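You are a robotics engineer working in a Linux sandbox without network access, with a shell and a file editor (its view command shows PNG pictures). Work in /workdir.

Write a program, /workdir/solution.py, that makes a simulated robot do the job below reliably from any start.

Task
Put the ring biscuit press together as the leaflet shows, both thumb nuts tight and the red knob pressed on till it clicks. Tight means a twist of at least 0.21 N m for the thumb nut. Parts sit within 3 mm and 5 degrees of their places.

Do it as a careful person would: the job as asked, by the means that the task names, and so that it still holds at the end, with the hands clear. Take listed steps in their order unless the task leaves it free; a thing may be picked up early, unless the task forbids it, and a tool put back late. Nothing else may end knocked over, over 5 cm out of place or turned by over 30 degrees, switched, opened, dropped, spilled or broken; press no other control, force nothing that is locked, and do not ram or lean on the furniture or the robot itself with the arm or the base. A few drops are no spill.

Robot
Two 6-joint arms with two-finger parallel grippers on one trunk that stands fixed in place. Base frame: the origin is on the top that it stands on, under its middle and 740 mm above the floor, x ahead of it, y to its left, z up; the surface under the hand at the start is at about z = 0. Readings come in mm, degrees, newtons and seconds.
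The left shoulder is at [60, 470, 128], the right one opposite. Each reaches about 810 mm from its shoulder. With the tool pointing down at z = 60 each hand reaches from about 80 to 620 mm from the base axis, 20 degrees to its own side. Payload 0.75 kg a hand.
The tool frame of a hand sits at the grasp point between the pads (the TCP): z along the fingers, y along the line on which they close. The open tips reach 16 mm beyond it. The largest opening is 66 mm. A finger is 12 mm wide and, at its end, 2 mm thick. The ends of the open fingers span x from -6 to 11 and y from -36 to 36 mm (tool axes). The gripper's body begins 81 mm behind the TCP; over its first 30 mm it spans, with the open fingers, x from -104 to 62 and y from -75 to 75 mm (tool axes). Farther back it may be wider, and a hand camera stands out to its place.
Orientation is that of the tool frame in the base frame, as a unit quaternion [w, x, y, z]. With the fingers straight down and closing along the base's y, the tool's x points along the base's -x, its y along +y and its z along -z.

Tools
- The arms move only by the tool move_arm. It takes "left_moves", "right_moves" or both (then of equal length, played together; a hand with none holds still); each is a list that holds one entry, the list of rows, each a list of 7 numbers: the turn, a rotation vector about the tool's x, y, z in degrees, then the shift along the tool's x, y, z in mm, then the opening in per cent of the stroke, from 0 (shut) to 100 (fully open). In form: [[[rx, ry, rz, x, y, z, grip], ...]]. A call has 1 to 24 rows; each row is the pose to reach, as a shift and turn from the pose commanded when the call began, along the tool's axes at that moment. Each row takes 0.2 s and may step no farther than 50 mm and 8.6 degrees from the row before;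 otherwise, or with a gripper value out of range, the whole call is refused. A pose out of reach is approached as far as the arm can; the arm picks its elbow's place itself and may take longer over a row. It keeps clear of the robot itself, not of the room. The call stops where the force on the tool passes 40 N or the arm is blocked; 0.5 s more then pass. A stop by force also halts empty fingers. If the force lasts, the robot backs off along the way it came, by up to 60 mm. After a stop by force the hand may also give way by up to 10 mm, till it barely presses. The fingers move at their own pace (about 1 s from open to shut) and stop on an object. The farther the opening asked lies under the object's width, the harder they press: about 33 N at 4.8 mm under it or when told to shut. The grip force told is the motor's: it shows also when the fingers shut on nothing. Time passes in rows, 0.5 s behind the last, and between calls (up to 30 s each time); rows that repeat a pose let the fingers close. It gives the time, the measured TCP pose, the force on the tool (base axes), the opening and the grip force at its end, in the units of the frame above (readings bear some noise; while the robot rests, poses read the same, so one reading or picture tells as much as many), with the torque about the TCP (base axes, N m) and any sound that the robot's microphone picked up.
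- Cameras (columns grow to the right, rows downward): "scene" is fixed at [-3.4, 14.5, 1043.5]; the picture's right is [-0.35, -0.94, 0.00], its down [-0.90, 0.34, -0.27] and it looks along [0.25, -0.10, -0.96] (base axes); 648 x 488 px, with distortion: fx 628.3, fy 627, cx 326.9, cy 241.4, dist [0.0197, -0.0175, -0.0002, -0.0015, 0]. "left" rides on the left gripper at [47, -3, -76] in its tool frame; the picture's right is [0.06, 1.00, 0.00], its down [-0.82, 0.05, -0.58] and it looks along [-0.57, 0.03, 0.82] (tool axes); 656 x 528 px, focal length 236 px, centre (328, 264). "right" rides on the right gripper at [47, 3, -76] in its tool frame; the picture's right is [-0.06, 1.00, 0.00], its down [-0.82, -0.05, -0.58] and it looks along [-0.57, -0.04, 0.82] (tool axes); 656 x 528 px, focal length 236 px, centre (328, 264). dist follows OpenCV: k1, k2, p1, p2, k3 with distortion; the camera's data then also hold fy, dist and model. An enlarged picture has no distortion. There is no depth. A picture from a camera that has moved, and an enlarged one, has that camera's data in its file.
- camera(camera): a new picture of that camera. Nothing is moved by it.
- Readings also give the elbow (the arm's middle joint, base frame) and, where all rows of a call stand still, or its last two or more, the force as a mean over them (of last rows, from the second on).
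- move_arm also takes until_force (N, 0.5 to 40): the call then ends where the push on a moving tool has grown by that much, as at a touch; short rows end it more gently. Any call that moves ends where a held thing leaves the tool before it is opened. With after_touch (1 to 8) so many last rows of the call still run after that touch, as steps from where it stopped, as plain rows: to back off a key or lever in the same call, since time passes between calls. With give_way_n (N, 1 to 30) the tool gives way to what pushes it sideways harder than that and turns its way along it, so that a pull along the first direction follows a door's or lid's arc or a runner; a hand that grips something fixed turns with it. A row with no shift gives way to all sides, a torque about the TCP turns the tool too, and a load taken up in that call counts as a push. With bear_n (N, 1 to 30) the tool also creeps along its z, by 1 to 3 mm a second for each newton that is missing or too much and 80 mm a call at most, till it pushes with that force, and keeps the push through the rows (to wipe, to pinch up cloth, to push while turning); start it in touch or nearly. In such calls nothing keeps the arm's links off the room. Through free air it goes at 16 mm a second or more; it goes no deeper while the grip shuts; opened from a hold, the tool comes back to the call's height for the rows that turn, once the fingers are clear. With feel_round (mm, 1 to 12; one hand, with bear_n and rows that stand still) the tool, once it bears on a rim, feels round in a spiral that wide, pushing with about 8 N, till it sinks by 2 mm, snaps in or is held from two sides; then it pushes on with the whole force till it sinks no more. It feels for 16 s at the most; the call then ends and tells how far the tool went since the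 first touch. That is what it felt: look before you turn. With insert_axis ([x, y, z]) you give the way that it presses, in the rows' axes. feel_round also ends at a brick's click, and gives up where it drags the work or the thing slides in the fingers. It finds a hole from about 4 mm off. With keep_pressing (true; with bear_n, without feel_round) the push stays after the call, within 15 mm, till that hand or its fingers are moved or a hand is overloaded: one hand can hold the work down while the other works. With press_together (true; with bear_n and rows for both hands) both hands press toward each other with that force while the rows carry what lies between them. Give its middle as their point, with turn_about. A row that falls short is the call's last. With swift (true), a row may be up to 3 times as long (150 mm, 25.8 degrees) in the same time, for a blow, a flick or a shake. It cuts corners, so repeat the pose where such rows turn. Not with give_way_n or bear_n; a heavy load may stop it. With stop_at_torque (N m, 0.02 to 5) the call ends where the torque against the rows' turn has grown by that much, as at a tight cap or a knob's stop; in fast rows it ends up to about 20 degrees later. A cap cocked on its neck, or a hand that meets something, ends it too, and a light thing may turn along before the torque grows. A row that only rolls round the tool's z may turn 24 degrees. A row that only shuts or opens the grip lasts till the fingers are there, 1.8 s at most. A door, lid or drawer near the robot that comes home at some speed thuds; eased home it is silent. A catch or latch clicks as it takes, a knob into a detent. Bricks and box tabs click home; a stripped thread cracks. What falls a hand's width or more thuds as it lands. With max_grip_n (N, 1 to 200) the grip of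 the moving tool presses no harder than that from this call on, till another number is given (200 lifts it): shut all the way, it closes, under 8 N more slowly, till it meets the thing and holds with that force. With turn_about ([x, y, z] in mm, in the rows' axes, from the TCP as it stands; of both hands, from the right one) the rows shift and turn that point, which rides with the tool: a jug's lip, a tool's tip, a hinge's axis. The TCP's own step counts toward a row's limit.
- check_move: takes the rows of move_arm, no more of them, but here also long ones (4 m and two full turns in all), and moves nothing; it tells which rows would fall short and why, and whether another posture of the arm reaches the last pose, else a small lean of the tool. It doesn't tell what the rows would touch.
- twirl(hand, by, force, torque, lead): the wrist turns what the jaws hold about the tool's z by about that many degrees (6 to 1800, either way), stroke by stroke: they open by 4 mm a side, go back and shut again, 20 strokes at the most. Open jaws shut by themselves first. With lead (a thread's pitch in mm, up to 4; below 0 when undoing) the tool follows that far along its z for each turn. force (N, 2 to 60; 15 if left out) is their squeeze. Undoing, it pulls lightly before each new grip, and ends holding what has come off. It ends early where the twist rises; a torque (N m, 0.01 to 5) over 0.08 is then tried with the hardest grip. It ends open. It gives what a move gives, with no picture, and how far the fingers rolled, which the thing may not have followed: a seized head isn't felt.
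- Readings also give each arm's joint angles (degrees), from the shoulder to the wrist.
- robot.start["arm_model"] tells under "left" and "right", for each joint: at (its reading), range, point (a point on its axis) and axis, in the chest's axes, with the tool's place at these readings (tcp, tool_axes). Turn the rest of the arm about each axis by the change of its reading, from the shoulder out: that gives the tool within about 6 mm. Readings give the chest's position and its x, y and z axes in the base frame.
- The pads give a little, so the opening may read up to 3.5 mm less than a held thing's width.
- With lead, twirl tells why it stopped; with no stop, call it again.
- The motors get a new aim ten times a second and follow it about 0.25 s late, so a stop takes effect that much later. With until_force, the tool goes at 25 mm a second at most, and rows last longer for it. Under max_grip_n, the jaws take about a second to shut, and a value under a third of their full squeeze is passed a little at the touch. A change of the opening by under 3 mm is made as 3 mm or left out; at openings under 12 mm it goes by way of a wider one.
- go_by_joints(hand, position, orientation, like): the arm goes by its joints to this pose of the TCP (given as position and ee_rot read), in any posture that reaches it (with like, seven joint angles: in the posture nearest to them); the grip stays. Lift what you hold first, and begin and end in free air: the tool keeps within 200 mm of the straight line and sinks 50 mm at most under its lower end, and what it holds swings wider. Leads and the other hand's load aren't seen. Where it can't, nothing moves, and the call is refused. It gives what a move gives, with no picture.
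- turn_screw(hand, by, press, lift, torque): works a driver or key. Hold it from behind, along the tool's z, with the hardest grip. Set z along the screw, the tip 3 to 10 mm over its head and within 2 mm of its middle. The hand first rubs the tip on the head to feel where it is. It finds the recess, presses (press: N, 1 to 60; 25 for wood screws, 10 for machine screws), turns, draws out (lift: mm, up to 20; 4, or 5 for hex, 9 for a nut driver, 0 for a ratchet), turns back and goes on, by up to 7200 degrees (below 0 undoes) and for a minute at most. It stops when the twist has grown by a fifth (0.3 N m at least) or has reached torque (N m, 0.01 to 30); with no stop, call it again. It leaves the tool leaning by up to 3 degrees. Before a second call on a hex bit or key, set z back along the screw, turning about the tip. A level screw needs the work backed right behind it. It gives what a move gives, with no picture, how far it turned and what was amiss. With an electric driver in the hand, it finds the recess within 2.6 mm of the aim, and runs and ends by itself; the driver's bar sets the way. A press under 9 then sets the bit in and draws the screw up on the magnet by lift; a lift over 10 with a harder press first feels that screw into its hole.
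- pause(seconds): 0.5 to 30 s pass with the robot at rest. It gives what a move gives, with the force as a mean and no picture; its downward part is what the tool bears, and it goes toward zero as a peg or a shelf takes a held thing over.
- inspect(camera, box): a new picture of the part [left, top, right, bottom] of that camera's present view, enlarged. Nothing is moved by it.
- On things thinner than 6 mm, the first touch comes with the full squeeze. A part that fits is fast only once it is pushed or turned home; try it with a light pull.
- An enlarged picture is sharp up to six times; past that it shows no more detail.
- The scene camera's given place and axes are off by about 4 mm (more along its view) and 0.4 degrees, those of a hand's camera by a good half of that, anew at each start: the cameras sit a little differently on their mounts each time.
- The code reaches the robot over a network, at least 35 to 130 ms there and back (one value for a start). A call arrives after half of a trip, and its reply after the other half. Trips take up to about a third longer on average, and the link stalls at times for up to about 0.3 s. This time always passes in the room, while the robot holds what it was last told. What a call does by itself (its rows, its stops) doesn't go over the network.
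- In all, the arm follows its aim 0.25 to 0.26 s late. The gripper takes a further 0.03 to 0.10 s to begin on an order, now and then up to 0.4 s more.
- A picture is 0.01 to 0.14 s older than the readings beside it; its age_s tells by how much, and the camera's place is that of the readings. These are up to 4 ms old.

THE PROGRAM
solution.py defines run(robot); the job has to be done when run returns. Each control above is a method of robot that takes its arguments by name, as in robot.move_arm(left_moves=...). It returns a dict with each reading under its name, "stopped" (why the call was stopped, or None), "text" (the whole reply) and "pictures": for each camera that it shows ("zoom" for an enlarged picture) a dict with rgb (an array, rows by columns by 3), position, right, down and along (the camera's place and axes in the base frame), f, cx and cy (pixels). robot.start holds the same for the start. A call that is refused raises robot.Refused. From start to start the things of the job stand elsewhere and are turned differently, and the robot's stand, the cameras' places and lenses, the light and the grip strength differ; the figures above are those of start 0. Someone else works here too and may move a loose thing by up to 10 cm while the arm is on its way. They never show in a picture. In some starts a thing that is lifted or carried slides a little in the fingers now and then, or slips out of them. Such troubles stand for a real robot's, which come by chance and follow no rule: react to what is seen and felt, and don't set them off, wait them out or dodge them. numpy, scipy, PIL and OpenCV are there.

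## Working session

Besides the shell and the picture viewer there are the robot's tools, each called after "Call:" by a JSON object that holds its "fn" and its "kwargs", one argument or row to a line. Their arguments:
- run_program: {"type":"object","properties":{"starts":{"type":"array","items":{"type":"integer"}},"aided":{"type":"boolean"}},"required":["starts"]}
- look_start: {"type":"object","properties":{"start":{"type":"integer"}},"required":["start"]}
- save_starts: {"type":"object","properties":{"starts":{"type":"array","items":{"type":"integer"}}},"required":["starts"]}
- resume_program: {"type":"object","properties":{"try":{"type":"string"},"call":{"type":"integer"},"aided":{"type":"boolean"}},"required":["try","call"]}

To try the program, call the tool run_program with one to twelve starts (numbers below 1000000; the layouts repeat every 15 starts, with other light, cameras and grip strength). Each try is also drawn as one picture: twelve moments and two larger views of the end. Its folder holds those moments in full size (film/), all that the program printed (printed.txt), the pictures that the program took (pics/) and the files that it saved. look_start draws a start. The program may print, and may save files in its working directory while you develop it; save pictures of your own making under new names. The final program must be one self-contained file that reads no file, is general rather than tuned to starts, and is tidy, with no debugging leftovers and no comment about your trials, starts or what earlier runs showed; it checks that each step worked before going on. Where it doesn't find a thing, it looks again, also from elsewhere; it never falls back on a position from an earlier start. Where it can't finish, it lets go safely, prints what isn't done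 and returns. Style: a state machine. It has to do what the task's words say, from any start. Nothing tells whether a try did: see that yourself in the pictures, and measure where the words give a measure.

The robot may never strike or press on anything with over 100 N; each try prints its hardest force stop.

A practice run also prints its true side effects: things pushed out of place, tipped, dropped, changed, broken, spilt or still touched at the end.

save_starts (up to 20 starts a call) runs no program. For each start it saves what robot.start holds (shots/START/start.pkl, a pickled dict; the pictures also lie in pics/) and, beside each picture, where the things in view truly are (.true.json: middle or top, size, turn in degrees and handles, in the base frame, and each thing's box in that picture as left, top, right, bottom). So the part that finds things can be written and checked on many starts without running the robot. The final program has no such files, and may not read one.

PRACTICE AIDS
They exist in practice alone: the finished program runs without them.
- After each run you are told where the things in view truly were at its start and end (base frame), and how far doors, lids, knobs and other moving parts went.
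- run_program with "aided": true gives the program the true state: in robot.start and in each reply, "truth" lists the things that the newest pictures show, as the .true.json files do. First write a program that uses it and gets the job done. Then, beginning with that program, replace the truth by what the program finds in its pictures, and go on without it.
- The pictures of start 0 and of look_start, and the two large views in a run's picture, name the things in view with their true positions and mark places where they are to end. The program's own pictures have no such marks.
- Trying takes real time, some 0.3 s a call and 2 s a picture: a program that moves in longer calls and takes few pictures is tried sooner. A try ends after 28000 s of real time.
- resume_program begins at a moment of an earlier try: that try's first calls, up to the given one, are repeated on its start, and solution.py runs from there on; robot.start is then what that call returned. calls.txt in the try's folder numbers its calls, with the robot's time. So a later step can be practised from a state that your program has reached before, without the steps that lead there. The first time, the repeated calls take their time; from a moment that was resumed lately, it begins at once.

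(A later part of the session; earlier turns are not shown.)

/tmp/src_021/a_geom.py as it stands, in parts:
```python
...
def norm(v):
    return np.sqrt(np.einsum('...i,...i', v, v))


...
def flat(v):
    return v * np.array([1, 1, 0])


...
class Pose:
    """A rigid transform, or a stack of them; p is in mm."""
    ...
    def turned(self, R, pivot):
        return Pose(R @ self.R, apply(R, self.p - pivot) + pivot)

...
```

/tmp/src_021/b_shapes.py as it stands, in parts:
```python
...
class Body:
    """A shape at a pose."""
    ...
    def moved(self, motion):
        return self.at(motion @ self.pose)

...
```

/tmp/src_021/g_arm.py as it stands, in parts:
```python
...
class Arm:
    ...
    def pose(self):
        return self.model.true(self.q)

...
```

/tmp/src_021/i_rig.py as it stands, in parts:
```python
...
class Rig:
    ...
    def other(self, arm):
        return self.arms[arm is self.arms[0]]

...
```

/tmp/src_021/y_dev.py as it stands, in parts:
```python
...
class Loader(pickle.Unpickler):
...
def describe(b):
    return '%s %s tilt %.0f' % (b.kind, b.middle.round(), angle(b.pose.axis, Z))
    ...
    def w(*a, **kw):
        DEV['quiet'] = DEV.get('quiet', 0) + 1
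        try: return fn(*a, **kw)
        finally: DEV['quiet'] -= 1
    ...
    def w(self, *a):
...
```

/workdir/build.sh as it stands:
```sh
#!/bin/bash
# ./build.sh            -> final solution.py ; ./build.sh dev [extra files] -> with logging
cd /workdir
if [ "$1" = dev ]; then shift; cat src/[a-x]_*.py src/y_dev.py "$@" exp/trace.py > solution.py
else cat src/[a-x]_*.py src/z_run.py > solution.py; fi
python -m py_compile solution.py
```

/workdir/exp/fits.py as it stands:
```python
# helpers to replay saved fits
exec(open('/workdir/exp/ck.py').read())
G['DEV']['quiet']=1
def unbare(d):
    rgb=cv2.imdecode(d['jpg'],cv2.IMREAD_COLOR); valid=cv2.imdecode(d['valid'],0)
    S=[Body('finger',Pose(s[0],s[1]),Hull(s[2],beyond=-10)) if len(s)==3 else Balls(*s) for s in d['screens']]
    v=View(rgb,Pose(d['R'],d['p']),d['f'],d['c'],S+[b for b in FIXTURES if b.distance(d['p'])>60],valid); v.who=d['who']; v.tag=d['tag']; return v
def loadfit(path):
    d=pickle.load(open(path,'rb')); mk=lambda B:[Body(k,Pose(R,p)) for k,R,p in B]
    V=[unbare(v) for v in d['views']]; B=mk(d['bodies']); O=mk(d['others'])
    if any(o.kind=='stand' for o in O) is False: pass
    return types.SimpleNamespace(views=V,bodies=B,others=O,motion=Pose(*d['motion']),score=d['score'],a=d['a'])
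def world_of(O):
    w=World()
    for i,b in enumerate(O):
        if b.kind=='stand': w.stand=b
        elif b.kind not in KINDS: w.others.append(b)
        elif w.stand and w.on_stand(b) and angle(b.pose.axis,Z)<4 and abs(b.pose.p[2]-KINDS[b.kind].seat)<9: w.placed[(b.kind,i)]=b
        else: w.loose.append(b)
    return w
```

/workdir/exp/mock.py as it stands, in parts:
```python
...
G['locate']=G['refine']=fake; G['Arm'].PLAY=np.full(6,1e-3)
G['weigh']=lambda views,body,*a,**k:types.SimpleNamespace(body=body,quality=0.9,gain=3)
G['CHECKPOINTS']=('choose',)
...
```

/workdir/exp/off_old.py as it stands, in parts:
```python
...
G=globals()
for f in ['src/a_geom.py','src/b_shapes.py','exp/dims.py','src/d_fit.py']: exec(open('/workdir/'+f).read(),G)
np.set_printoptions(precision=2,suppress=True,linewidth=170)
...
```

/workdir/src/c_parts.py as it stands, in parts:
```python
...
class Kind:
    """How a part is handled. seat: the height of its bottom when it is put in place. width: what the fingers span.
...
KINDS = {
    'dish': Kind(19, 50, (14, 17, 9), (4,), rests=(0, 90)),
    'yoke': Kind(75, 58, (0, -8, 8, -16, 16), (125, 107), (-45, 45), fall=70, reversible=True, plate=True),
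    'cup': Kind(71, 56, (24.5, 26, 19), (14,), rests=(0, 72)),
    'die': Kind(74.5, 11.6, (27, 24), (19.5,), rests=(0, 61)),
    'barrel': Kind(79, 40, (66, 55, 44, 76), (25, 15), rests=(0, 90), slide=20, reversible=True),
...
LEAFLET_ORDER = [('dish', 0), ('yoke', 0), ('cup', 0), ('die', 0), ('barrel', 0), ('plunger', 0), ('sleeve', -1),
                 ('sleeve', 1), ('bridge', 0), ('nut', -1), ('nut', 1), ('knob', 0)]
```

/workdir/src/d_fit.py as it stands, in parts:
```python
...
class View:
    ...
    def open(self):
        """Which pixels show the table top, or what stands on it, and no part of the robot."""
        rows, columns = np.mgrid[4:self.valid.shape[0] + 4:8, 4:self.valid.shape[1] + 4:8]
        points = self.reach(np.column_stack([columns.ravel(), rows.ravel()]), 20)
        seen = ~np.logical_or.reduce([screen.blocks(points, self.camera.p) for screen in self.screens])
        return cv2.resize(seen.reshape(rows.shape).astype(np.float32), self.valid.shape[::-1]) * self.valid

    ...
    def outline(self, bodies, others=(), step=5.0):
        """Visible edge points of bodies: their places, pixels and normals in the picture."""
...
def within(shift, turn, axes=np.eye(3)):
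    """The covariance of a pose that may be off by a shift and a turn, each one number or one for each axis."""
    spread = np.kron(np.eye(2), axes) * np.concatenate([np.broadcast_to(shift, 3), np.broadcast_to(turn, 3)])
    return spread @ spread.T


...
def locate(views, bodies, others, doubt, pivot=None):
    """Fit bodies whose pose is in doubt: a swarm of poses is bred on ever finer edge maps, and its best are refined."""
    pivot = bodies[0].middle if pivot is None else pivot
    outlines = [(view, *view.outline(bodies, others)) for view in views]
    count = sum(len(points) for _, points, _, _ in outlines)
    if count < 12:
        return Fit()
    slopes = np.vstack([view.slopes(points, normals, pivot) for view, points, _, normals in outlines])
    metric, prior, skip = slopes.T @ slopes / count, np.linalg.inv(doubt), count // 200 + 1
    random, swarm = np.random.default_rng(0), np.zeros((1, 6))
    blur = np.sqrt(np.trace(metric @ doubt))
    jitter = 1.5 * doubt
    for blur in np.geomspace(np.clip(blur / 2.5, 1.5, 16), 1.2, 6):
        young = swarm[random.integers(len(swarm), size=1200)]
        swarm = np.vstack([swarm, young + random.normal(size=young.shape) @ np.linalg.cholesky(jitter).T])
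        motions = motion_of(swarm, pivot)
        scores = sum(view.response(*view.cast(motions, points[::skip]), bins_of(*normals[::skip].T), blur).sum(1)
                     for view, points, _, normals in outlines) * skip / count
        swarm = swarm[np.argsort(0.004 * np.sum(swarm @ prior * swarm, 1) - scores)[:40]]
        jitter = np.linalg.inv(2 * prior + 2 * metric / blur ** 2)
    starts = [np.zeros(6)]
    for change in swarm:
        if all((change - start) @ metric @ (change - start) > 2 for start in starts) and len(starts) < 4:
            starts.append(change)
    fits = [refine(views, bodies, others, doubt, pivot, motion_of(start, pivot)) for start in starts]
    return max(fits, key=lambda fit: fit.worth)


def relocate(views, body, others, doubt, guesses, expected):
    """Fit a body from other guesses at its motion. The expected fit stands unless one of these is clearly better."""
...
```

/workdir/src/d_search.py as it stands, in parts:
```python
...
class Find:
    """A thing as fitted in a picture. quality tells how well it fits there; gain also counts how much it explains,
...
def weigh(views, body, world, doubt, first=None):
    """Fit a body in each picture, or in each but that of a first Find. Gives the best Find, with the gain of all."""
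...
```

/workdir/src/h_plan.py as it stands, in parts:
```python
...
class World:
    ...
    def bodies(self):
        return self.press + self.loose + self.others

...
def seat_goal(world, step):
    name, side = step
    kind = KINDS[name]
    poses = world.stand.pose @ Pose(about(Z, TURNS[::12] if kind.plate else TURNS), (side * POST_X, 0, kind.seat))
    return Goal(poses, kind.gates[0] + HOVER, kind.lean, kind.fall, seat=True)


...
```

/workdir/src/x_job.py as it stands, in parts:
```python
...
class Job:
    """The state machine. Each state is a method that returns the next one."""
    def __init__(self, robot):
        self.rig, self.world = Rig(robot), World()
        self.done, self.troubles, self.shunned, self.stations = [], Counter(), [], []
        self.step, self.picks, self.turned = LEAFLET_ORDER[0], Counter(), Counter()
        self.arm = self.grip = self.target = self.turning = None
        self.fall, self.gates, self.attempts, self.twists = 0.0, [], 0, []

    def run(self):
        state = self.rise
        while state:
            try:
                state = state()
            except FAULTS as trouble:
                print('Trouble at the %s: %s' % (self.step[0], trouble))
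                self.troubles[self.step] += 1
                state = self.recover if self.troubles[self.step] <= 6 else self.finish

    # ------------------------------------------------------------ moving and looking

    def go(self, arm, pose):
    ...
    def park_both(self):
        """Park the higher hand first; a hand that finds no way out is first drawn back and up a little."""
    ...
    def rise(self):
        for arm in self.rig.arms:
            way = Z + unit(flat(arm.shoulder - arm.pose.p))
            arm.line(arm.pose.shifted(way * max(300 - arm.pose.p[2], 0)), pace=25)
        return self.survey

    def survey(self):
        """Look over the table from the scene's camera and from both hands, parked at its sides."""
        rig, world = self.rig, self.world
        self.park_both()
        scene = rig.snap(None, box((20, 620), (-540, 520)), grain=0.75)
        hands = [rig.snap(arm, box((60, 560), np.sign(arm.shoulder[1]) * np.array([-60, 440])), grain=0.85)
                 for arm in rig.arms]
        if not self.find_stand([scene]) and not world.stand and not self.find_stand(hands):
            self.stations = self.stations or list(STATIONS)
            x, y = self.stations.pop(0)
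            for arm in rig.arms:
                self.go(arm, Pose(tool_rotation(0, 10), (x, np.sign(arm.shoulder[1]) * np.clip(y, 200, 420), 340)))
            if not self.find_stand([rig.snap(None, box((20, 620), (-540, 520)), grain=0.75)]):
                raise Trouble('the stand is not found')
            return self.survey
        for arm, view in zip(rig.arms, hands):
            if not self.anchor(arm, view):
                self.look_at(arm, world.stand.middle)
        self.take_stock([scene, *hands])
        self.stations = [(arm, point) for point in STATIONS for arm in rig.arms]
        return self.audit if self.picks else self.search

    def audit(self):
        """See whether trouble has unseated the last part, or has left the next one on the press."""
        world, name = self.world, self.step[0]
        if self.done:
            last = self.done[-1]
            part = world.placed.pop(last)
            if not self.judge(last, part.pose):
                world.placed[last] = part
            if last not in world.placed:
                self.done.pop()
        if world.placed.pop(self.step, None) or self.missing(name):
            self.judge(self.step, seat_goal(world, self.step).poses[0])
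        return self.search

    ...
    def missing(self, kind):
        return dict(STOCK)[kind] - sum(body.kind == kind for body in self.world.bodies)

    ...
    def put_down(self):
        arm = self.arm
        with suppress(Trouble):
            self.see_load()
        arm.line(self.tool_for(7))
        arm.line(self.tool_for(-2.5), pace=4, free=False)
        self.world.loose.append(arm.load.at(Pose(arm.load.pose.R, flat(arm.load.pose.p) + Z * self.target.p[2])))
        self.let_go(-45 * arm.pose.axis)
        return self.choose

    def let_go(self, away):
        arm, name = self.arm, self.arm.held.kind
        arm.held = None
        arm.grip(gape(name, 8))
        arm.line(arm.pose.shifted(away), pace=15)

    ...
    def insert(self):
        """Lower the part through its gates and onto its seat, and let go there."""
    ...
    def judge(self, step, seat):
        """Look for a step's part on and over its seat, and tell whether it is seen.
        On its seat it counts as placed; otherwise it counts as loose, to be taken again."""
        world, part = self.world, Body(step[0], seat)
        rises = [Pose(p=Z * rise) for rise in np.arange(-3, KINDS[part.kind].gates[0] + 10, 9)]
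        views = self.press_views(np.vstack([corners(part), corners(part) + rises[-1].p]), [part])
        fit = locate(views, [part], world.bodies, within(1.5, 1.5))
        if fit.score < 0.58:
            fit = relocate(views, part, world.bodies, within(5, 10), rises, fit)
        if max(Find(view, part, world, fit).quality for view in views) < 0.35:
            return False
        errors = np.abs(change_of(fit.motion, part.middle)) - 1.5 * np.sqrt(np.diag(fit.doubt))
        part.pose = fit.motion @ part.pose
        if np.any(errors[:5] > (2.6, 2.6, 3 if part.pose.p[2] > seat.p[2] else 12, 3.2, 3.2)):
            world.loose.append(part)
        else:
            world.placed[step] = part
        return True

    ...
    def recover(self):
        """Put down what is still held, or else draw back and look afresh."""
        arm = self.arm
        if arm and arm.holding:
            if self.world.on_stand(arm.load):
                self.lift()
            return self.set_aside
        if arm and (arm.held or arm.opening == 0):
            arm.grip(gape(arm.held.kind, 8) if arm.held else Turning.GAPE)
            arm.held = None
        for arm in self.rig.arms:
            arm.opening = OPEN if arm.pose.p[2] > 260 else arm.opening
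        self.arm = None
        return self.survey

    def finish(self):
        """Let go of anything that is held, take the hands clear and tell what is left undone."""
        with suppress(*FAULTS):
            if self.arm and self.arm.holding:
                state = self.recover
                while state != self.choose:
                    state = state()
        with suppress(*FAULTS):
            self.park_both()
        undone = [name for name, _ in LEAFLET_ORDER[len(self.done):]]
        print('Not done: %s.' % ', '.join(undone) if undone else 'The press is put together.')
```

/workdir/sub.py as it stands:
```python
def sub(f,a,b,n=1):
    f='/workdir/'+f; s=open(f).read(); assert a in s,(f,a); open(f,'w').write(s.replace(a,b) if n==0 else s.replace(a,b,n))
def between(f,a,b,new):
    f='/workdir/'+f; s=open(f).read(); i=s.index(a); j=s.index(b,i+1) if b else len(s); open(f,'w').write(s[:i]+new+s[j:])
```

```bash
cd /workdir && cat /tmp/tj_neg.txt | cut -c1-220
```

```text
020_start12/f010_verify_dish yoke seen loose q 0.46 0.00 score 0.47 n 389 [ -5.1  -3.4  39.5  13.4 -12.4   4.3] cpu 11
020_start12/f017_verify_yoke cup NO  q 0.00 0.00 score 0.34 n 311 [  0.3  -1.7 -11.5   4.6   8.8   0. ] cpu 3
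020_start12/f030_verify_cup die NO  q 0.13 0.00 score 0.43 n 329 [ 1.1 -1.1 14.2  1.1  0.5  0. ] cpu 3
020_start12/f037_verify_die barrel NO  q 0.32 0.02 score 0.38 n 262 [-11.4  -3.2  12.4  -0.2   3.7  -0. ] cpu 3
020_start12/f044_verify_barrel plunger NO  q 0.00 0.00 score 0.42 n 286 [-1.7 -2.3 49.   0.9 -0.6 -0. ] cpu 5
020_start12/f051_verify_plunger sleeve NO  q 0.08 0.00 score 0.42 n 288 [-13.1   5.8  62.2  20.  -11.7  -0. ] cpu 8
020_start12/f064_verify_sleeve sleeve NO  q 0.04 0.00 score 0.61 n 85 [-4.3  2.  10.3 -0.7  0.6  0. ] cpu 6
020_start12/f074_verify_sleeve bridge NO  q 0.00 0.00 score 0.52 n 196 [-0.8  1.4 61.3 -4.4 -7.6 -7.7] cpu 7
020_start12/f081_verify_bridge nut NO  q 0.00 0.00 score 0.36 n 199 [ 0.6 -1.8  8.6 -1.8 17.6  0. ] cpu 2
Traceback (most recent call last):
  File "/workdir/exp/t_judge.py", line 15, in <module>
    if nxt: run(F,w,(nxt[0][0],99),seat_goal(w,nxt[0]).poses[0],tag)
            ~~~^^^^^^^^^^^^^^^^^^^^^^^^^^^^^^^^^^^^^^^^^^^^^^^^^^^^^
  File "/workdir/exp/t_judge.py", line 7, in run
    seen=Job.judge(j,step,seat); G['Find']=_F
  File "/workdir/solution.py", line 2218, in judge
    fit = locate(views, [part], world.bodies, within(1.5, 1.5))
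  File "/workdir/solution.py", line 2409, in locate
    f = _locate(views, bodies, others, *a, **kw)
  File "/workdir/solution.py", line 647, in locate
    scores = sum(view.response(*view.cast(motions, points[::skip]), bins_of(*normals[::skip].T), blur).sum(1)
             ~~~^^^^^^^^^^^^^^^^^^^^^^^^^^^^^^^^^^^^^^^^^^^^^^^^^^^^^^^^^^^^^^^^^^^^^^^^^^^^^^^^^^^^^^^^^^^^^
  File "/workdir/solution.py", line 647, in <genexpr>
    scores = sum(view.response(*view.cast(motions, points[::skip]), bins_of(*normals[::skip].T), blur).sum(1)
                 ~~~~~~~~~~~~~^^^^^^^^^^^^^^^^^^^^^^^^^^^^^^^^^^^^^^^^^^^^^^^^^^^^^^^^^^^^^^^^^^^^^^^^
  File "/workdir/solution.py", line 500, in response
    return cv2.remap(maps.reshape(-1, maps.shape[2]), u, v, cv2.INTER_NEAREST, borderValue=0.25)
           ~~~~~~~~~^^^^^^^^^^^^^^^^^^^^^^^^^^^^^^^^^^^^^^^^^^^^^^^^^^^^^^^^^^^^^^^^^^^^^^^^^^^^
cv2.error: OpenCV(4.12.0) /io/opencv/modules/imgproc/src/imgwarp.cpp:1703: error: (-215:Assertion failed) !_map1.empty() in function 'remap'
```

```bash
cd /workdir && cat > /tmp/e3.py <<'EOF'
import sys; sys.path.insert(0,'/workdir')
from sub import *
sub('src/d_fit.py','''    outlines = [(view, *view.outline(bodies, others)) for view in views]
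''','''    outlines = [(view, *outline) for view in views for outline in [view.outline(bodies, others)] if len(outline[0])]
''')
EOF
python /tmp/e3.py; ./build.sh dev; cat > exp/t_judge2.py <<'EOF'
exec(open('/workdir/exp/fits.py').read())
files=sorted(f for pat in sys.argv[1:] for f in glob.glob('/workdir/runs/'+pat) if 'stand' not in f)
for f in files:
    F=loadfit(f); part=F.bodies[0]; w=world_of(F.others); tag=f[14:-4]
    w.placed[(part.kind,98)]=part.moved(F.motion)
    nxt=[s for s in LEAFLET_ORDER if not any(b.kind==s[0] and norm(flat(b.pose.p-seat_goal(w,s).poses.p[0]))<8 for b in w.placed.values())]
    if not nxt: continue
    part=Body(nxt[0][0],seat_goal(w,nxt[0]).poses[0]); V=F.views
    rises = [Pose(p=Z * rise) for rise in np.arange(-3, KINDS[part.kind].gates[0] + 10, 9)]
    a=locate(V,[part],w.bodies,within(1.5,1.5)); b=relocate(V,part,w.bodies,within(5,10),rises,a)
    print(part.kind,'%.2f/%.2f'%(a.score,a.worth),'%.2f/%.2f/%.2f'%(b.score,b.worth,max(Find(v,part,w,b).quality for v in V)),tag,flush=True)
EOF
export OMP_NUM_THREADS=1 OPENBLAS_NUM_THREADS=1
(python exp/t_judge2.py '020_*/f*_verify_*.pkl' > /tmp/tj_a.txt 2>&1 &) ; python exp/t_judge2.py '021_*/f*_verify_*.pkl' > /tmp/tj_b.txt 2>&1; sleep 60; cat /tmp/tj_[ab].txt | awk '{a[$1]=a[$1]" "$2; b[$1]=b[$1]" "$3} END{for(k in a) print k,a[k],"\n     ",b[k]}'
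```

```text
barrel  0.21/0.19 0.34/0.31 0.26/0.24 0.24/0.22 0.22/0.20 0.24/0.21 0.25/0.23 
       0.38/0.35/0.32 0.34/0.31/0.29 0.42/0.39/0.40 0.39/0.36/0.38 0.48/0.44/0.47 0.48/0.44/0.47 0.44/0.40/0.43
yoke  0.29/0.28 0.23/0.22 0.33/0.32 0.27/0.26 0.26/0.25 0.19/0.18 0.30/0.29 0.29/0.27 
       0.47/0.44/0.46 0.49/0.47/0.48 0.52/0.50/0.51 0.45/0.44/0.45 0.42/0.41/0.42 0.43/0.41/0.42 0.43/0.42/0.43 0.46/0.43/0.45
nut  0.27/0.24 0.19/0.16 0.21/0.19 0.10/0.08 0.16/0.13 0.17/0.14 0.20/0.17 0.24/0.19 0.17/0.16 0.13/0.11 
       0.36/0.33/0.00 0.28/0.23/0.00 0.21/0.19/0.00 0.84/0.58/0.00 0.27/0.23/0.00 0.38/0.33/0.00 0.20/0.17/0.00 0.33/0.27/0.00 0.29/0.25/0.00 0.49/0.42/0.00
die  0.37/0.33 0.43/0.35 0.42/0.34 0.29/0.23 0.28/0.22 0.34/0.29 0.36/0.33 0.37/0.30 
       0.43/0.40/0.13 0.46/0.43/0.00 0.45/0.41/0.00 0.57/0.42/0.00 0.58/0.42/0.00 0.47/0.38/0.25 0.45/0.42/0.01 0.40/0.37/0.00
plunger  0.35/0.32 0.29/0.25 0.30/0.25 0.24/0.21 0.15/0.13 
       0.42/0.39/0.00 0.41/0.38/0.00 0.46/0.43/0.00 0.42/0.39/0.00 0.34/0.31/0.00
knob  0.15/0.13 0.23/0.20 0.16/0.14 0.20/0.18 0.11/0.08 
       0.22/0.19/0.00 0.35/0.31/0.00 0.31/0.27/0.00 0.39/0.34/0.00 0.27/0.23/0.00
bridge  0.26/0.25 0.26/0.24 0.22/0.21 0.20/0.19 0.22/0.21 
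       0.52/0.47/0.00 0.47/0.45/0.00 0.53/0.48/0.00 0.62/0.58/0.00 0.50/0.47/0.00
cup  0.24/0.23 0.21/0.20 0.23/0.22 0.27/0.25 0.24/0.23 0.26/0.25 0.23/0.22 0.22/0.21 
       0.34/0.32/0.00 0.27/0.26/0.00 0.35/0.33/0.00 0.34/0.32/0.00 0.32/0.30/0.00 0.34/0.32/0.00 0.38/0.35/0.00 0.22/0.21/0.00
sleeve  0.18/0.16 0.09/0.08 0.21/0.19 0.38/0.34 0.35/0.31 0.43/0.37 0.44/0.40 0.34/0.29 0.21/0.17 0.36/0.29 
       0.42/0.39/0.08 0.61/0.49/0.04 0.63/0.54/0.00 0.38/0.34/0.00 0.72/0.64/0.19 0.49/0.44/0.00 0.44/0.40/0.00 0.49/0.40/0.00 0.51/0.41/0.00 0.49/0.44/0.00
```

```bash
cd /workdir && cat > /tmp/e4.py <<'EOF'
import sys; sys.path.insert(0,'/workdir')
from sub import *
sub('src/x_job.py','''            fit = relocate(views, part, world.bodies, within(5, 10), rises, fit)
        if max(Find(view, part, world, fit).quality for view in views) < 0.35:
            return False
''','''            other = relocate(views, part, world.bodies, within(5, 10), rises, fit)
            in_colour = max(Find(view, part, world, other).quality for view in views)
            if (other.worth if part.kind == 'plunger' else in_colour) > 0.54:
                fit = other
        if fit.score < 0.47:
            return False
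''')
EOF
python /tmp/e4.py; ./build.sh dev; cat > exp/t_cup.py <<'EOF'
exec(open('/workdir/exp/fits.py').read())
F=loadfit('/workdir/runs/021_start31/f028_inspect_part_cup.pkl'); w=world_of(F.others)
f=weigh(F.views,F.bodies[0],w,within((8,8,4),5)); print(f.quality,f.gain,describe(f.body))
# wedged die in 32
for f in sorted(glob.glob('/workdir/runs/021_start32/f0[45]*_align_barrel.pkl'))[:2]:
    F=loadfit(f); w=world_of(F.others); k=[k for k in w.placed if k[0]=='die'][0]; d=w.placed.pop(k); w.loose.append(F.bodies[0].moved(F.motion))
    j=types.SimpleNamespace(world=w,press_views=lambda *a:F.views)
    print(Job.judge(j,k,d.pose), k in w.placed, describe(w.loose[-1]))
EOF
export OMP_NUM_THREADS=1 OPENBLAS_NUM_THREADS=1; python exp/t_cup.py; sed -i "s/^G\['weigh'\]=/G['relocate']=lambda v,b,o,d,g,e:e\nG['weigh']=/" exp/mock.py; (MOCKD=a python exp/mock.py 0 2 4 6 > /tmp/ma.txt 2>&1 &); MOCKD=b python exp/mock.py 1 3 5 8 ; cat /tmp/ma.txt
```

```text
0.4900805612582323 2.6311614698409507 cup [276. -52.  90.] tilt 16
True True barrel [317.  -1. 158.] tilt 1
False False barrel [317.  -2. 150.] tilt 0
A nut is tight: the twist was read as 0.30 N m.
A nut is tight: the twist was read as 0.30 N m.
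The press is put together.
start 1 sim 620 pics 208 calls 472 cpu 90 done 12
A nut is tight: the twist was read as 0.30 N m.
A nut is tight: the twist was read as 0.30 N m.
The press is put together.
start 3 sim 568 pics 105 calls 368 cpu 73 done 12
A nut is tight: the twist was read as 0.30 N m.
A nut is tight: the twist was read as 0.30 N m.
The press is put together.
start 5 sim 565 pics 108 calls 370 cpu 75 done 12
A nut is tight: the twist was read as 0.30 N m.
A nut is tight: the twist was read as 0.30 N m.
The press is put together.
start 8 sim 584 pics 108 calls 381 cpu 67 done 12
A nut is tight: the twist was read as 0.30 N m.
A nut is tight: the twist was read as 0.30 N m.
The press is put together.
start 0 sim 604 pics 112 calls 408 cpu 76 done 12
A nut is tight: the twist was read as 0.30 N m.
A nut is tight: the twist was read as 0.30 N m.
The press is put together.
start 2 sim 592 pics 107 calls 380 cpu 95 done 12
A nut is tight: the twist was read as 0.30 N m.
A nut is tight: the twist was read as 0.30 N m.
The press is put together.
start 4 sim 569 pics 105 calls 351 cpu 85 done 12
```

```bash
cd /workdir && cat > /tmp/e5.py <<'EOF'
import sys; sys.path.insert(0,'/workdir')
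from sub import *
sub('src/x_job.py','''        if self.done:
            last = self.done[-1]
            part = world.placed.pop(last)
''','''        if self.done and not self.turned[self.done[-1]]:
            last = self.done[-1]
            part = world.placed.pop(last)
''')
sub('src/x_job.py',"        if world.placed.pop(self.step, None) or self.missing(name):","        if self.turned[self.step] < 360 and (world.placed.pop(self.step, None) or self.missing(name)):")
sub('src/x_job.py','''        self.arm = None
        return self.survey
''','''        return self.survey
''')
sub('src/x_job.py','''        rig, world = self.rig, self.world
        self.park_both()
''','''        rig, world = self.rig, self.world
        self.arm, self.upset = None, False
        self.park_both()
''')
sub('src/x_job.py',"self.fall, self.gates, self.attempts, self.twists = 0.0, [], 0, []","self.fall, self.gates, self.attempts, self.twists, self.upset = 0.0, [], 0, [], False")
sub('src/x_job.py','''        self.let_go(-45 * arm.pose.axis)
        return self.choose
''','''        self.let_go(-45 * arm.pose.axis)
        return self.survey if self.upset else self.choose
''')
sub('src/x_job.py','''        """Put down what is still held, or else draw back and look afresh."""
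        arm = self.arm
''','''        """Put down what is still held, and look afresh."""
        arm, self.upset = self.arm, True
''')
sub('src/x_job.py','''            if self.arm and self.arm.holding:
                state = self.recover
                while state != self.choose:
                    state = state()
''','''            state = self.recover
            while state != self.survey:
                state = state()
''')
EOF
python /tmp/e5.py; ./build.sh dev; export OMP_NUM_THREADS=1 OPENBLAS_NUM_THREADS=1; (MOCKD=a python exp/mock.py 9 10 11 > /tmp/ma.txt 2>&1 &); MOCKD=b python exp/mock.py 13 7 12| grep -v nut; sleep 10; grep -v nut /tmp/ma.txt
```

```text
The press is put together.
start 13 sim 542 pics 105 calls 365 cpu 61 done 12
The press is put together.
start 7 sim 542 pics 108 calls 352 cpu 68 done 12
The press is put together.
start 12 sim 548 pics 108 calls 355 cpu 74 done 12
The press is put together.
start 9 sim 579 pics 105 calls 383 cpu 68 done 12
The press is put together.
start 10 sim 606 pics 109 calls 392 cpu 123 done 12
```

Call:
{"fn": "run_program", "kwargs": {
  "starts": [34,35,40,46,36,39,41,43],
  "aided": true
}}

```text
start 34: the program did not end by itself; ended at 14 s after 21 calls; force stops 0; side effects: none; picture: runs/022_start34/film.png
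truly, at the start (base frame, mm): press stand middle [257.0, -30.0, 100.0], turned -90.0 degrees; catch dish middle [193.0, -214.0, 17.0], turned -93.0 degrees; wide yoke middle [152.0, 244.0, 13.0], turned -55.0 degrees; die cup middle [188.0, -293.0, 20.0], turned -93.0 degrees; ring die middle [184.0, -363.0, 23.0], turned -93.0 degrees; dough barrel middle [279.0, -469.0, 21.0], turned 174.0 degrees; plunger middle [350.0, -282.0, 72.0], turned 137.0 degrees; spacer sleeve middle [328.0, 329.0, 51.0], turned -88.0 degrees; spacer sleeve middle [331.0, 269.0, 51.0], turned -88.0 degrees; narrow bridge middle [266.0, 266.0, 14.0], turned -88.0 degrees; thumb nut middle [375.0, 244.0, 12.0], turned 168.0 degrees; palm knob middle [370.0, -373.0, 19.0], turned 39.0 degrees; draining board middle [249.0, -287.0, 8.0], turned -93.0 degrees; tea towel middle [271.0, -578.0, 20.0], its own corners [[292.0, -493.0, 1.0], [215.0, -600.0, 1.0], [223.0, -662.0, 15.0], [361.0, -521.0, 1.0]], 23% lying open; peg board middle [257.0, 251.0, 14.0], turned -88.0 degrees; press leaflet middle [528.0, 6.0, 133.0], turned -90.0 degrees
truly, at the end (base frame, mm): press stand middle [257.0, -30.0, 100.0], turned -90.0 degrees; catch dish middle [193.0, -214.0, 17.0], turned -93.0 degrees; wide yoke middle [152.0, 244.0, 13.0], turned -55.0 degrees; die cup middle [188.0, -293.0, 20.0], turned -93.0 degrees; ring die middle [184.0, -363.0, 23.0], turned -93.0 degrees; dough barrel middle [279.0, -469.0, 21.0], turned 174.0 degrees; plunger middle [350.0, -282.0, 72.0], turned 137.0 degrees; spacer sleeve middle [328.0, 329.0, 51.0], turned -88.0 degrees; spacer sleeve middle [331.0, 269.0, 51.0], turned -88.0 degrees; narrow bridge middle [266.0, 266.0, 14.0], turned -88.0 degrees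; thumb nut middle [375.0, 244.0, 12.0], turned 168.0 degrees; thumb nut middle [305.0, 133.0, 11.0], turned 147.0 degrees; palm knob middle [370.0, -373.0, 19.0], turned 39.0 degrees; tea towel middle [271.0, -578.0, 20.0], its own corners [[292.0, -493.0, 1.0], [215.0, -600.0, 1.0], [223.0, -662.0, 15.0], [361.0, -521.0, 1.0]], 23% lying open; draining board middle [249.0, -287.0, 8.0], turned -93.0 degrees; peg board middle [257.0, 251.0, 14.0], turned -88.0 degrees

start 35: the program ran to its end; ended at 1424 s after 473 calls; force stops 0; side effects: none; picture: runs/022_start35/film.png
truly, at the start (base frame, mm): press stand middle [307.0, 62.0, 100.0], turned -90.0 degrees; catch dish middle [153.0, -106.0, 9.0], turned 97.0 degrees; wide yoke middle [285.0, 370.0, 13.0], turned 53.0 degrees; die cup middle [247.0, -190.0, 20.0], turned -90.0 degrees; ring die middle [247.0, -260.0, 23.0], turned -90.0 degrees; dough barrel middle [324.0, -109.0, 52.0], turned 140.0 degrees; plunger middle [310.0, -203.0, 72.0], turned 23.0 degrees; spacer sleeve middle [391.0, 387.0, 51.0], turned -101.0 degrees; spacer sleeve middle [380.0, 328.0, 51.0], turned -101.0 degrees; narrow bridge middle [247.0, 237.0, 14.0], turned 172.0 degrees; thumb nut middle [375.0, 278.0, 16.0], turned 79.0 degrees; thumb nut middle [353.0, 227.0, 16.0], turned 79.0 degrees; palm knob middle [457.0, -177.0, 21.0], turned -97.0 degrees; draining board middle [307.0, -180.0, 8.0], turned -90.0 degrees; press leaflet middle [581.0, 89.0, 133.0], turned -89.0 degrees; peg board middle [303.0, 328.0, 14.0], turned -101.0 degrees
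truly, at the end (base frame, mm): press stand middle [306.0, 62.0, 100.0], turned -90.0 degrees; catch dish middle [307.0, 63.0, 28.0], turned 79.0 degrees; wide yoke middle [306.0, 62.0, 80.0], turned -89.0 degrees; die cup middle [307.0, 63.0, 83.0], turned -75.0 degrees; dough barrel middle [307.0, 62.0, 124.0], turned 151.0 degrees; plunger middle [307.0, 62.0, 169.0], turned 20.0 degrees; spacer sleeve middle [307.0, 0.0, 127.0], turned -77.0 degrees; spacer sleeve middle [306.0, 124.0, 127.0], turned -119.0 degrees; narrow bridge middle [306.0, 62.0, 176.0], turned 90.0 degrees; thumb nut middle [307.0, 0.0, 190.0], turned -30.0 degrees; thumb nut middle [306.0, 124.0, 190.0], turned 1.0 degrees; palm knob middle [307.0, 61.0, 237.0], turned 0.0 degrees; tea towel middle [320.0, -477.0, 22.0], its own corners [[342.0, -392.0, 1.0], [265.0, -500.0, 1.0], [273.0, -562.0, 15.0], [410.0, -421.0, 1.0]], 23% lying open; peg board middle [303.0, 328.0, 14.0], turned -101.0 degrees; draining board middle [307.0, -180.0, 8.0], turned -90.0 degrees
Trouble at the yoke: it has left the fingers
A nut is tight: the twist was read as 0.48 N m.
A nut is tight: the twist was read as 0.40 N m.
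The press is put together.

start 40: the program did not end by itself; ended at 18 s after 21 calls; force stops 0; side effects: none; picture: runs/022_start40/film.png
truly, at the start (base frame, mm): press stand middle [317.0, 51.0, 100.0], turned -91.0 degrees; catch dish middle [243.0, -109.0, 17.0], turned -91.0 degrees; wide yoke middle [213.0, 354.0, 13.0], turned -93.0 degrees; die cup middle [241.0, -189.0, 20.0], turned -91.0 degrees; ring die middle [237.0, -298.0, 21.0], turned 179.0 degrees; dough barrel middle [323.0, -131.0, 52.0], turned 139.0 degrees; plunger middle [507.0, -201.0, 12.0], turned 80.0 degrees; spacer sleeve middle [359.0, 406.0, 51.0], turned -93.0 degrees; spacer sleeve middle [355.0, 346.0, 51.0], turned -93.0 degrees; narrow bridge middle [291.0, 350.0, 14.0], turned -93.0 degrees; thumb nut middle [271.0, 238.0, 16.0], turned -41.0 degrees; thumb nut middle [399.0, 226.0, 14.0], turned -91.0 degrees; palm knob middle [429.0, -64.0, 16.0], turned -25.0 degrees; draining board middle [301.0, -181.0, 8.0], turned -91.0 degrees; press leaflet middle [579.0, 84.0, 133.0], turned -89.0 degrees; peg board middle [280.0, 335.0, 14.0], turned -93.0 degrees
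truly, at the end (base frame, mm): press stand middle [317.0, 51.0, 100.0], turned -91.0 degrees; catch dish middle [243.0, -109.0, 17.0], turned -91.0 degrees; wide yoke middle [213.0, 354.0, 13.0], turned -93.0 degrees; die cup middle [241.0, -189.0, 20.0], turned -91.0 degrees; ring die middle [237.0, -298.0, 21.0], turned 179.0 degrees; dough barrel middle [323.0, -131.0, 52.0], turned 139.0 degrees; plunger middle [507.0, -201.0, 12.0], turned 80.0 degrees; spacer sleeve middle [359.0, 406.0, 51.0], turned -93.0 degrees; spacer sleeve middle [355.0, 346.0, 51.0], turned -93.0 degrees; narrow bridge middle [291.0, 350.0, 14.0], turned -93.0 degrees; thumb nut middle [271.0, 238.0, 16.0], turned -41.0 degrees; thumb nut middle [399.0, 226.0, 14.0], turned -91.0 degrees; palm knob middle [429.0, -64.0, 16.0], turned -25.0 degrees; tea towel middle [320.0, -477.0, 22.0], its own corners [[342.0, -392.0, 1.0], [265.0, -500.0, 1.0], [273.0, -562.0, 15.0], [410.0, -421.0, 1.0]], 23% lying open; peg board middle [280.0, 335.0, 14.0], turned -93.0 degrees; draining board middle [301.0, -181.0, 8.0], turned -91.0 degrees

start 46: the program ran to its end; ended at 1651 s after 542 calls; force stops 0; side effects: none; picture: runs/022_start46/film.png
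truly, at the start (base frame, mm): press stand middle [257.0, -44.0, 100.0], turned -89.0 degrees; catch dish middle [161.0, -202.0, 17.0], turned 75.0 degrees; wide yoke middle [135.0, 232.0, 11.0], turned 104.0 degrees; die cup middle [188.0, -290.0, 20.0], turned -87.0 degrees; ring die middle [191.0, -360.0, 23.0], turned -87.0 degrees; dough barrel middle [345.0, -284.0, 52.0], turned -178.0 degrees; plunger middle [420.0, -185.0, 49.0], turned 88.0 degrees; spacer sleeve middle [332.0, 295.0, 51.0], turned -90.0 degrees; spacer sleeve middle [332.0, 235.0, 51.0], turned -90.0 degrees; narrow bridge middle [249.0, 224.0, 14.0], turned -88.0 degrees; thumb nut middle [381.0, 197.0, 8.0], turned -101.0 degrees; thumb nut middle [373.0, 96.0, 8.0], turned 105.0 degrees; palm knob middle [270.0, -358.0, 24.0], turned -132.0 degrees; draining board middle [247.0, -276.0, 8.0], turned -87.0 degrees; press leaflet middle [531.0, -28.0, 133.0], turned -91.0 degrees; peg board middle [257.0, 220.0, 14.0], turned -90.0 degrees
truly, at the end (base frame, mm): press stand middle [258.0, -43.0, 100.0], turned -89.0 degrees; catch dish middle [259.0, -42.0, 28.0], turned 87.0 degrees; wide yoke middle [259.0, -44.0, 80.0], turned -89.0 degrees; die cup middle [258.0, -43.0, 83.0], turned -46.0 degrees; dough barrel middle [258.0, -44.0, 124.0], turned -165.0 degrees; plunger middle [259.0, -43.0, 169.0], turned 97.0 degrees; spacer sleeve middle [260.0, -106.0, 127.0], turned -105.0 degrees; spacer sleeve middle [257.0, 18.0, 127.0], turned -122.0 degrees; narrow bridge middle [258.0, -44.0, 176.0], turned -89.0 degrees; thumb nut middle [257.0, 19.0, 190.0], turned 155.0 degrees; thumb nut middle [260.0, -105.0, 190.0], turned -104.0 degrees; palm knob middle [259.0, -43.0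, 237.0], turned -133.0 degrees; tea towel middle [270.0, -577.0, 22.0], its own corners [[292.0, -492.0, 1.0], [215.0, -600.0, 1.0], [223.0, -662.0, 15.0], [360.0, -521.0, 1.0]], 23% lying open; draining board middle [247.0, -276.0, 8.0], turned -87.0 degrees; peg board middle [257.0, 220.0, 14.0], turned -90.0 degrees
Trouble at the plunger: the plunger did not come up
A nut is tight: the twist was read as 0.48 N m.
A nut is tight: the twist was read as 0.39 N m.
The press is put together.

start 36: the program ran to its end; ended at 1293 s after 652 calls; force stops 0; side effects: none; picture: runs/022_start36/film.png
truly, at the start (base frame, mm): press stand middle [307.0, 70.0, 100.0], turned -90.0 degrees; catch dish middle [247.0, -110.0, 17.0], turned -90.0 degrees; wide yoke middle [199.0, 231.0, 12.0], turned 164.0 degrees; die cup middle [247.0, -190.0, 20.0], turned -90.0 degrees; ring die middle [233.0, -316.0, 15.0], turned 4.0 degrees; dough barrel middle [398.0, -101.0, 52.0], turned -63.0 degrees; plunger middle [410.0, -193.0, 72.0], turned -171.0 degrees; spacer sleeve middle [382.0, 395.0, 51.0], turned -90.0 degrees; spacer sleeve middle [382.0, 335.0, 51.0], turned -90.0 degrees; narrow bridge middle [267.0, 444.0, 13.0], turned 70.0 degrees; thumb nut middle [245.0, 335.0, 16.0], turned 81.0 degrees; thumb nut middle [375.0, 230.0, 16.0], turned 90.0 degrees; palm knob middle [337.0, -180.0, 24.0], turned 90.0 degrees; draining board middle [307.0, -180.0, 8.0], turned -90.0 degrees; peg board middle [307.0, 320.0, 14.0], turned -90.0 degrees; press leaflet middle [576.0, 48.0, 133.0], turned -89.0 degrees
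truly, at the end (base frame, mm): press stand middle [258.0, 105.0, 102.0], turned -106.0 degrees; catch dish middle [259.0, 107.0, 30.0], turned -74.0 degrees; wide yoke middle [258.0, 106.0, 82.0], turned 74.0 degrees; die cup middle [257.0, 105.0, 85.0], turned 124.0 degrees; dough barrel middle [256.0, 104.0, 126.0], turned -81.0 degrees; plunger middle [257.0, 102.0, 171.0], turned -170.0 degrees; spacer sleeve middle [275.0, 164.0, 131.0], turned -150.0 degrees; spacer sleeve middle [241.0, 45.0, 128.0], turned -139.0 degrees; narrow bridge middle [258.0, 103.0, 178.0], turned -106.0 degrees; thumb nut middle [275.0, 162.0, 194.0], turned -51.0 degrees; thumb nut middle [241.0, 43.0, 191.0], turned -18.0 degrees; palm knob middle [337.0, -180.0, 24.0], turned 90.0 degrees; tea towel middle [320.0, -477.0, 22.0], its own corners [[342.0, -392.0, 1.0], [265.0, -500.0, 1.0], [273.0, -562.0, 15.0], [410.0, -421.0, 1.0]], 23% lying open; peg board middle [311.0, 317.0, 14.0], turned -90.0 degrees; draining board middle [307.0, -180.0, 8.0], turned -90.0 degrees
Trouble at the nut: the hand lost its hold on it: None
Trouble at the nut: the hand lost its hold on it: None
Trouble at the nut: the hand lost its hold on it: None
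A nut is tight: the twist was read as 0.41 N m.
Trouble at the nut: the hand lost its hold on it: None
Trouble at the nut: the hand lost its hold on it: stopped in row 7 (left hand): the held thing left the tool; the commanded pose is now the measured one
Trouble at the nut: the hand lost its hold on it: stopped in row 7 (left hand): the held thing left the tool; the commanded pose is now the measured one
Trouble at the nut: the hand lost its hold on it: None
Trouble at the nut: the hand lost its hold on it: None
Trouble at the nut: the hand lost its hold on it: None
Trouble at the nut: the hand lost its hold on it: None
Not done: nut, knob.

start 39: the program ran to its end; ended at 904 s after 455 calls; force stops 0; side effects: none; picture: runs/022_start39/film.png
truly, at the start (base frame, mm): press stand middle [395.0, 12.0, 100.0], turned -109.0 degrees; catch dish middle [290.0, -166.0, 17.0], turned -88.0 degrees; wide yoke middle [252.0, 346.0, 13.0], turned 44.0 degrees; die cup middle [293.0, -245.0, 20.0], turned -88.0 degrees; ring die middle [296.0, -315.0, 23.0], turned -88.0 degrees; dough barrel middle [509.0, -221.0, 20.0], turned 77.0 degrees; plunger middle [362.0, -171.0, 72.0], turned 177.0 degrees; spacer sleeve middle [432.0, 345.0, 51.0], turned -90.0 degrees; spacer sleeve middle [432.0, 285.0, 51.0], turned -90.0 degrees; narrow bridge middle [367.0, 285.0, 14.0], turned -90.0 degrees; thumb nut middle [342.0, 162.0, 16.0], turned 126.0 degrees; thumb nut middle [475.0, 223.0, 12.0], turned 173.0 degrees; palm knob middle [363.0, -312.0, 24.0], turned 9.0 degrees; draining board middle [352.0, -233.0, 8.0], turned -88.0 degrees; peg board middle [357.0, 270.0, 14.0], turned -90.0 degrees; press leaflet middle [631.0, 22.0, 133.0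], turned -89.0 degrees
truly, at the end (base frame, mm): press stand middle [395.0, 12.0, 100.0], turned -110.0 degrees; catch dish middle [395.0, 13.0, 28.0], turned -64.0 degrees; wide yoke middle [395.0, 12.0, 80.0], turned 70.0 degrees; die cup middle [396.0, 12.0, 83.0], turned -65.0 degrees; ring die middle [397.0, 12.0, 90.0], turned -78.0 degrees; dough barrel middle [396.0, 12.0, 124.0], turned -160.0 degrees; plunger middle [395.0, 12.0, 169.0], turned 168.0 degrees; spacer sleeve middle [416.0, 70.0, 127.0], turned -92.0 degrees; spacer sleeve middle [374.0, -46.0, 127.0], turned -26.0 degrees; narrow bridge middle [395.0, 12.0, 176.0], turned -110.0 degrees; thumb nut middle [374.0, -46.0, 190.0], turned 130.0 degrees; thumb nut middle [416.0, 70.0, 190.0], turned 80.0 degrees; palm knob middle [395.0, 12.0, 237.0], turned 76.0 degrees; tea towel middle [370.0, -527.0, 22.0], its own corners [[392.0, -442.0, 1.0], [315.0, -550.0, 1.0], [323.0, -612.0, 15.0], [460.0, -471.0, 1.0]], 23% lying open; peg board middle [357.0, 270.0, 14.0], turned -90.0 degrees; draining board middle [352.0, -233.0, 8.0], turned -88.0 degrees
A nut is tight: the twist was read as 0.39 N m.
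A nut is tight: the twist was read as 0.43 N m.
The press is put together.

start 41: the program ran to its end; ended at 929 s after 457 calls; force stops 0; side effects: none; picture: runs/022_start41/film.png
truly, at the start (base frame, mm): press stand middle [261.0, 42.0, 100.0], turned -85.0 degrees; catch dish middle [197.0, -160.0, 17.0], turned -90.0 degrees; wide yoke middle [159.0, 249.0, 13.0], turned -124.0 degrees; die cup middle [197.0, -240.0, 20.0], turned -90.0 degrees; ring die middle [185.0, -351.0, 20.0], turned -49.0 degrees; dough barrel middle [354.0, -197.0, 52.0], turned 10.0 degrees; plunger middle [315.0, -136.0, 72.0], turned 20.0 degrees; spacer sleeve middle [332.0, 345.0, 51.0], turned -90.0 degrees; spacer sleeve middle [332.0, 285.0, 51.0], turned -90.0 degrees; narrow bridge middle [269.0, 386.0, 13.0], turned -91.0 degrees; thumb nut middle [376.0, 191.0, 11.0], turned 104.0 degrees; thumb nut middle [377.0, 361.0, 9.0], turned -130.0 degrees; palm knob middle [267.0, -321.0, 24.0], turned 124.0 degrees; draining board middle [257.0, -230.0, 8.0], turned -90.0 degrees; press leaflet middle [527.0, 20.0, 133.0], turned -90.0 degrees; peg board middle [257.0, 270.0, 14.0], turned -90.0 degrees
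truly, at the end (base frame, mm): press stand middle [261.0, 42.0, 100.0], turned -85.0 degrees; catch dish middle [261.0, 42.0, 28.0], turned -66.0 degrees; wide yoke middle [261.0, 42.0, 80.0], turned -85.0 degrees; die cup middle [261.0, 42.0, 83.0], turned 164.0 degrees; dough barrel middle [261.0, 43.0, 124.0], turned 21.0 degrees; plunger middle [262.0, 42.0, 169.0], turned 21.0 degrees; spacer sleeve middle [256.0, 104.0, 127.0], turned -106.0 degrees; spacer sleeve middle [266.0, -20.0, 127.0], turned -108.0 degrees; narrow bridge middle [261.0, 42.0, 176.0], turned -85.0 degrees; thumb nut middle [266.0, -20.0, 190.0], turned -4.0 degrees; thumb nut middle [256.0, 104.0, 190.0], turned 159.0 degrees; palm knob middle [262.0, 42.0, 237.0], turned 135.0 degrees; tea towel middle [270.0, -527.0, 22.0], its own corners [[292.0, -442.0, 1.0], [215.0, -550.0, 1.0], [223.0, -612.0, 15.0], [360.0, -471.0, 1.0]], 23% lying open; peg board middle [257.0, 270.0, 14.0], turned -90.0 degrees; draining board middle [257.0, -230.0, 8.0], turned -90.0 degrees
A nut is tight: the twist was read as 0.34 N m.
A nut is tight: the twist was read as 0.40 N m.
The press is put together.

start 43: the program ran to its end; ended at 2133 s after 710 calls; force stops 0; side effects: none; picture: runs/022_start43/film.png
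truly, at the start (base frame, mm): press stand middle [358.0, 72.0, 100.0], turned 161.0 degrees; catch dish middle [153.0, -101.0, 9.0], turned 39.0 degrees; wide yoke middle [239.0, 416.0, 13.0], turned -81.0 degrees; die cup middle [247.0, -190.0, 20.0], turned -90.0 degrees; ring die middle [240.0, -315.0, 15.0], turned 45.0 degrees; dough barrel middle [465.0, -71.0, 42.0], turned -149.0 degrees; plunger middle [408.0, -180.0, 72.0], turned -108.0 degrees; spacer sleeve middle [379.0, 394.0, 51.0], turned -91.0 degrees; spacer sleeve middle [378.0, 334.0, 51.0], turned -91.0 degrees; narrow bridge middle [322.0, 308.0, 14.0], turned -87.0 degrees; thumb nut middle [233.0, 223.0, 16.0], turned 51.0 degrees; thumb nut middle [407.0, 280.0, 16.0], turned 46.0 degrees; palm knob middle [411.0, -284.0, 24.0], turned 70.0 degrees; draining board middle [307.0, -180.0, 8.0], turned -90.0 degrees; press leaflet middle [578.0, 70.0, 133.0], turned -90.0 degrees; peg board middle [303.0, 320.0, 14.0], turned -91.0 degrees
truly, at the end (base frame, mm): press stand middle [358.0, 72.0, 100.0], turned 161.0 degrees; catch dish middle [359.0, 72.0, 28.0], turned 100.0 degrees; wide yoke middle [358.0, 72.0, 80.0], turned 161.0 degrees; die cup middle [357.0, 73.0, 83.0], turned -14.0 degrees; dough barrel middle [357.0, 73.0, 124.0], turned -95.0 degrees; plunger middle [357.0, 73.0, 169.0], turned -96.0 degrees; spacer sleeve middle [299.0, 92.0, 127.0], turned -141.0 degrees; spacer sleeve middle [416.0, 52.0, 127.0], turned 145.0 degrees; narrow bridge middle [357.0, 72.0, 176.0], turned 161.0 degrees; thumb nut middle [299.0, 92.0, 190.0], turned -3.0 degrees; thumb nut middle [416.0, 52.0, 190.0], turned -37.0 degrees; palm knob middle [357.0, 73.0, 237.0], turned 82.0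 degrees; tea towel middle [320.0, -477.0, 22.0], its own corners [[342.0, -392.0, 1.0], [265.0, -500.0, 1.0], [273.0, -562.0, 15.0], [410.0, -421.0, 1.0]], 23% lying open; peg board middle [306.0, 320.0, 14.0], turned -91.0 degrees; draining board middle [307.0, -180.0, 8.0], turned -90.0 degrees
Trouble at the barrel: no way to take it
Trouble at the barrel: the barrel is not where it seemed to be
Trouble at the barrel: the barrel is not where it seemed to be
Trouble at the barrel: the barrel is not where it seemed to be
Trouble at the bridge: it has left the fingers
A nut is tight: the twist was read as 0.40 N m.
A nut is tight: the twist was read as 0.55 N m.
The press is put together.
```

```bash
cd /workdir; for s in 34 40; do echo == $s; tail -8 runs/022_start$s/log.txt | cut -c1-400; cat runs/022_start$s/printed.txt; tail -3 runs/022_start$s/calls.txt | cut -c1-200; ls -la --time-style=full-iso runs/022_start$s | awk '{print $7,$9}' | sort | tail -8; done; grep -h END runs/022_*/log.txt
```

```text
== 34
[0 0s 0] STATE rise ('dish', 0)
[1 1s 2]    move l 2 to [373.53 470.01 291.02] err [ 0.49 -0.2  -1.66] [-0.    0.69  0.  ] F [-0.3  0.1 -3.1] w 66.0
[2 2s 3]    move r 1 to [ 291.49 -329.38  291.02] err [ 0.28 -0.63 -0.38] [-0.34  0.34 -0.11] F [-0.1  0.6 -3.7] w 66.0
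[2 2s 3] STATE survey ('dish', 0)
[3 7s 7]    move r 16 to [ 290.04 -419.74  290.52] err [ 0.11 -0.89  0.6 ] [ 0.06 -0.67 -0.25] F [3.9 0.1 2.8] w 66.0
[4 11s 12]    move l 16 to [290.04 419.74 290.52] err [-0.46  0.79  0.6 ] [-0.04 -0.83  0.28] F [ 4.4 -0.1  5.1] w 66.0
19 13.5 s inspect
20 13.6 s inspect
21 13.6 s inspect
15:20:18.204889172 printed.txt
15:20:22.482581344 ck_002_survey.pkl
15:20:31.118581260 moves.txt
15:20:31.130581260 ctl.pkl
15:20:31.154581260 log.txt
15:20:57.626581002 pics
15:22:39.886580008 film
15:22:40.170580005 .
== 40
[1 2s 2]    move l 7 to [288.82 167.46 291.02] err [-0.05 -0.58 -1.88] [ 0.57  0.34 -0.  ] F [ 4.4 -5.2  3. ] w 65.9
[2 5s 4]    move r 7 to [ 309.09 -248.49  291.02] err [ 0.28  0.96 -2.68] [-0.34  0.34  0.  ] F [ 0.4  0.9 -3.1] w 65.9
[2 5s 4] STATE survey ('dish', 0)
[3 10s 9]    move l 19 to [290.04 419.74 290.52] err [-2.02  1.94  0.41] [-0.98 -0.48  0.37] F [ 3.  -1.   2.2] w 65.9
[4 15s 14]    move r 18 to [ 290.04 -419.74  290.52] err [-1.15 -1.42  0.4 ] [ 0.5  -0.3  -0.26] F [4.  0.7 3.3] w 65.9
[21 15s 49]   find stand stand [319.  40.  98.] tilt 0 q 0.74 g 7.7 scene
[21 15s 51]   fit f002_survey_stand ['left'] score 0.72 n 423 shift [21.03 10.14 -1.68] turn [ 0.04 -1.19  2.62] sd [0.27 1.23 0.91 0.3  0.14 0.17]
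[21 15s 55]   fit f003_survey_stand ['right'] score 0.77 n 317 shift [ -1.63  -1.38 -30.41] turn [-3.32 -0.53  0.71] sd [0.3  2.42 1.41 0.28 0.17 0.21]
19 17.4 s inspect
20 17.5 s inspect
21 17.6 s inspect
15:20:43.258581142 f002_survey_stand.jpg
15:20:43.350581141 f002_survey_stand.pkl
15:20:46.542581110 log.txt
15:20:47.163154451 f003_survey_stand.jpg
15:20:47.290581103 f003_survey_stand.pkl
15:20:47.290581103 model.pkl
15:22:33.850580067 film
15:22:34.106580064 .
[473 1424s 3297] END cpu 342
[652 1293s 3316] END cpu 411
[455 904s 2218] END cpu 287
[457 929s 2287] END cpu 298
[710 2133s 5081] END cpu 852
[542 1651s 3706] END cpu 358
```

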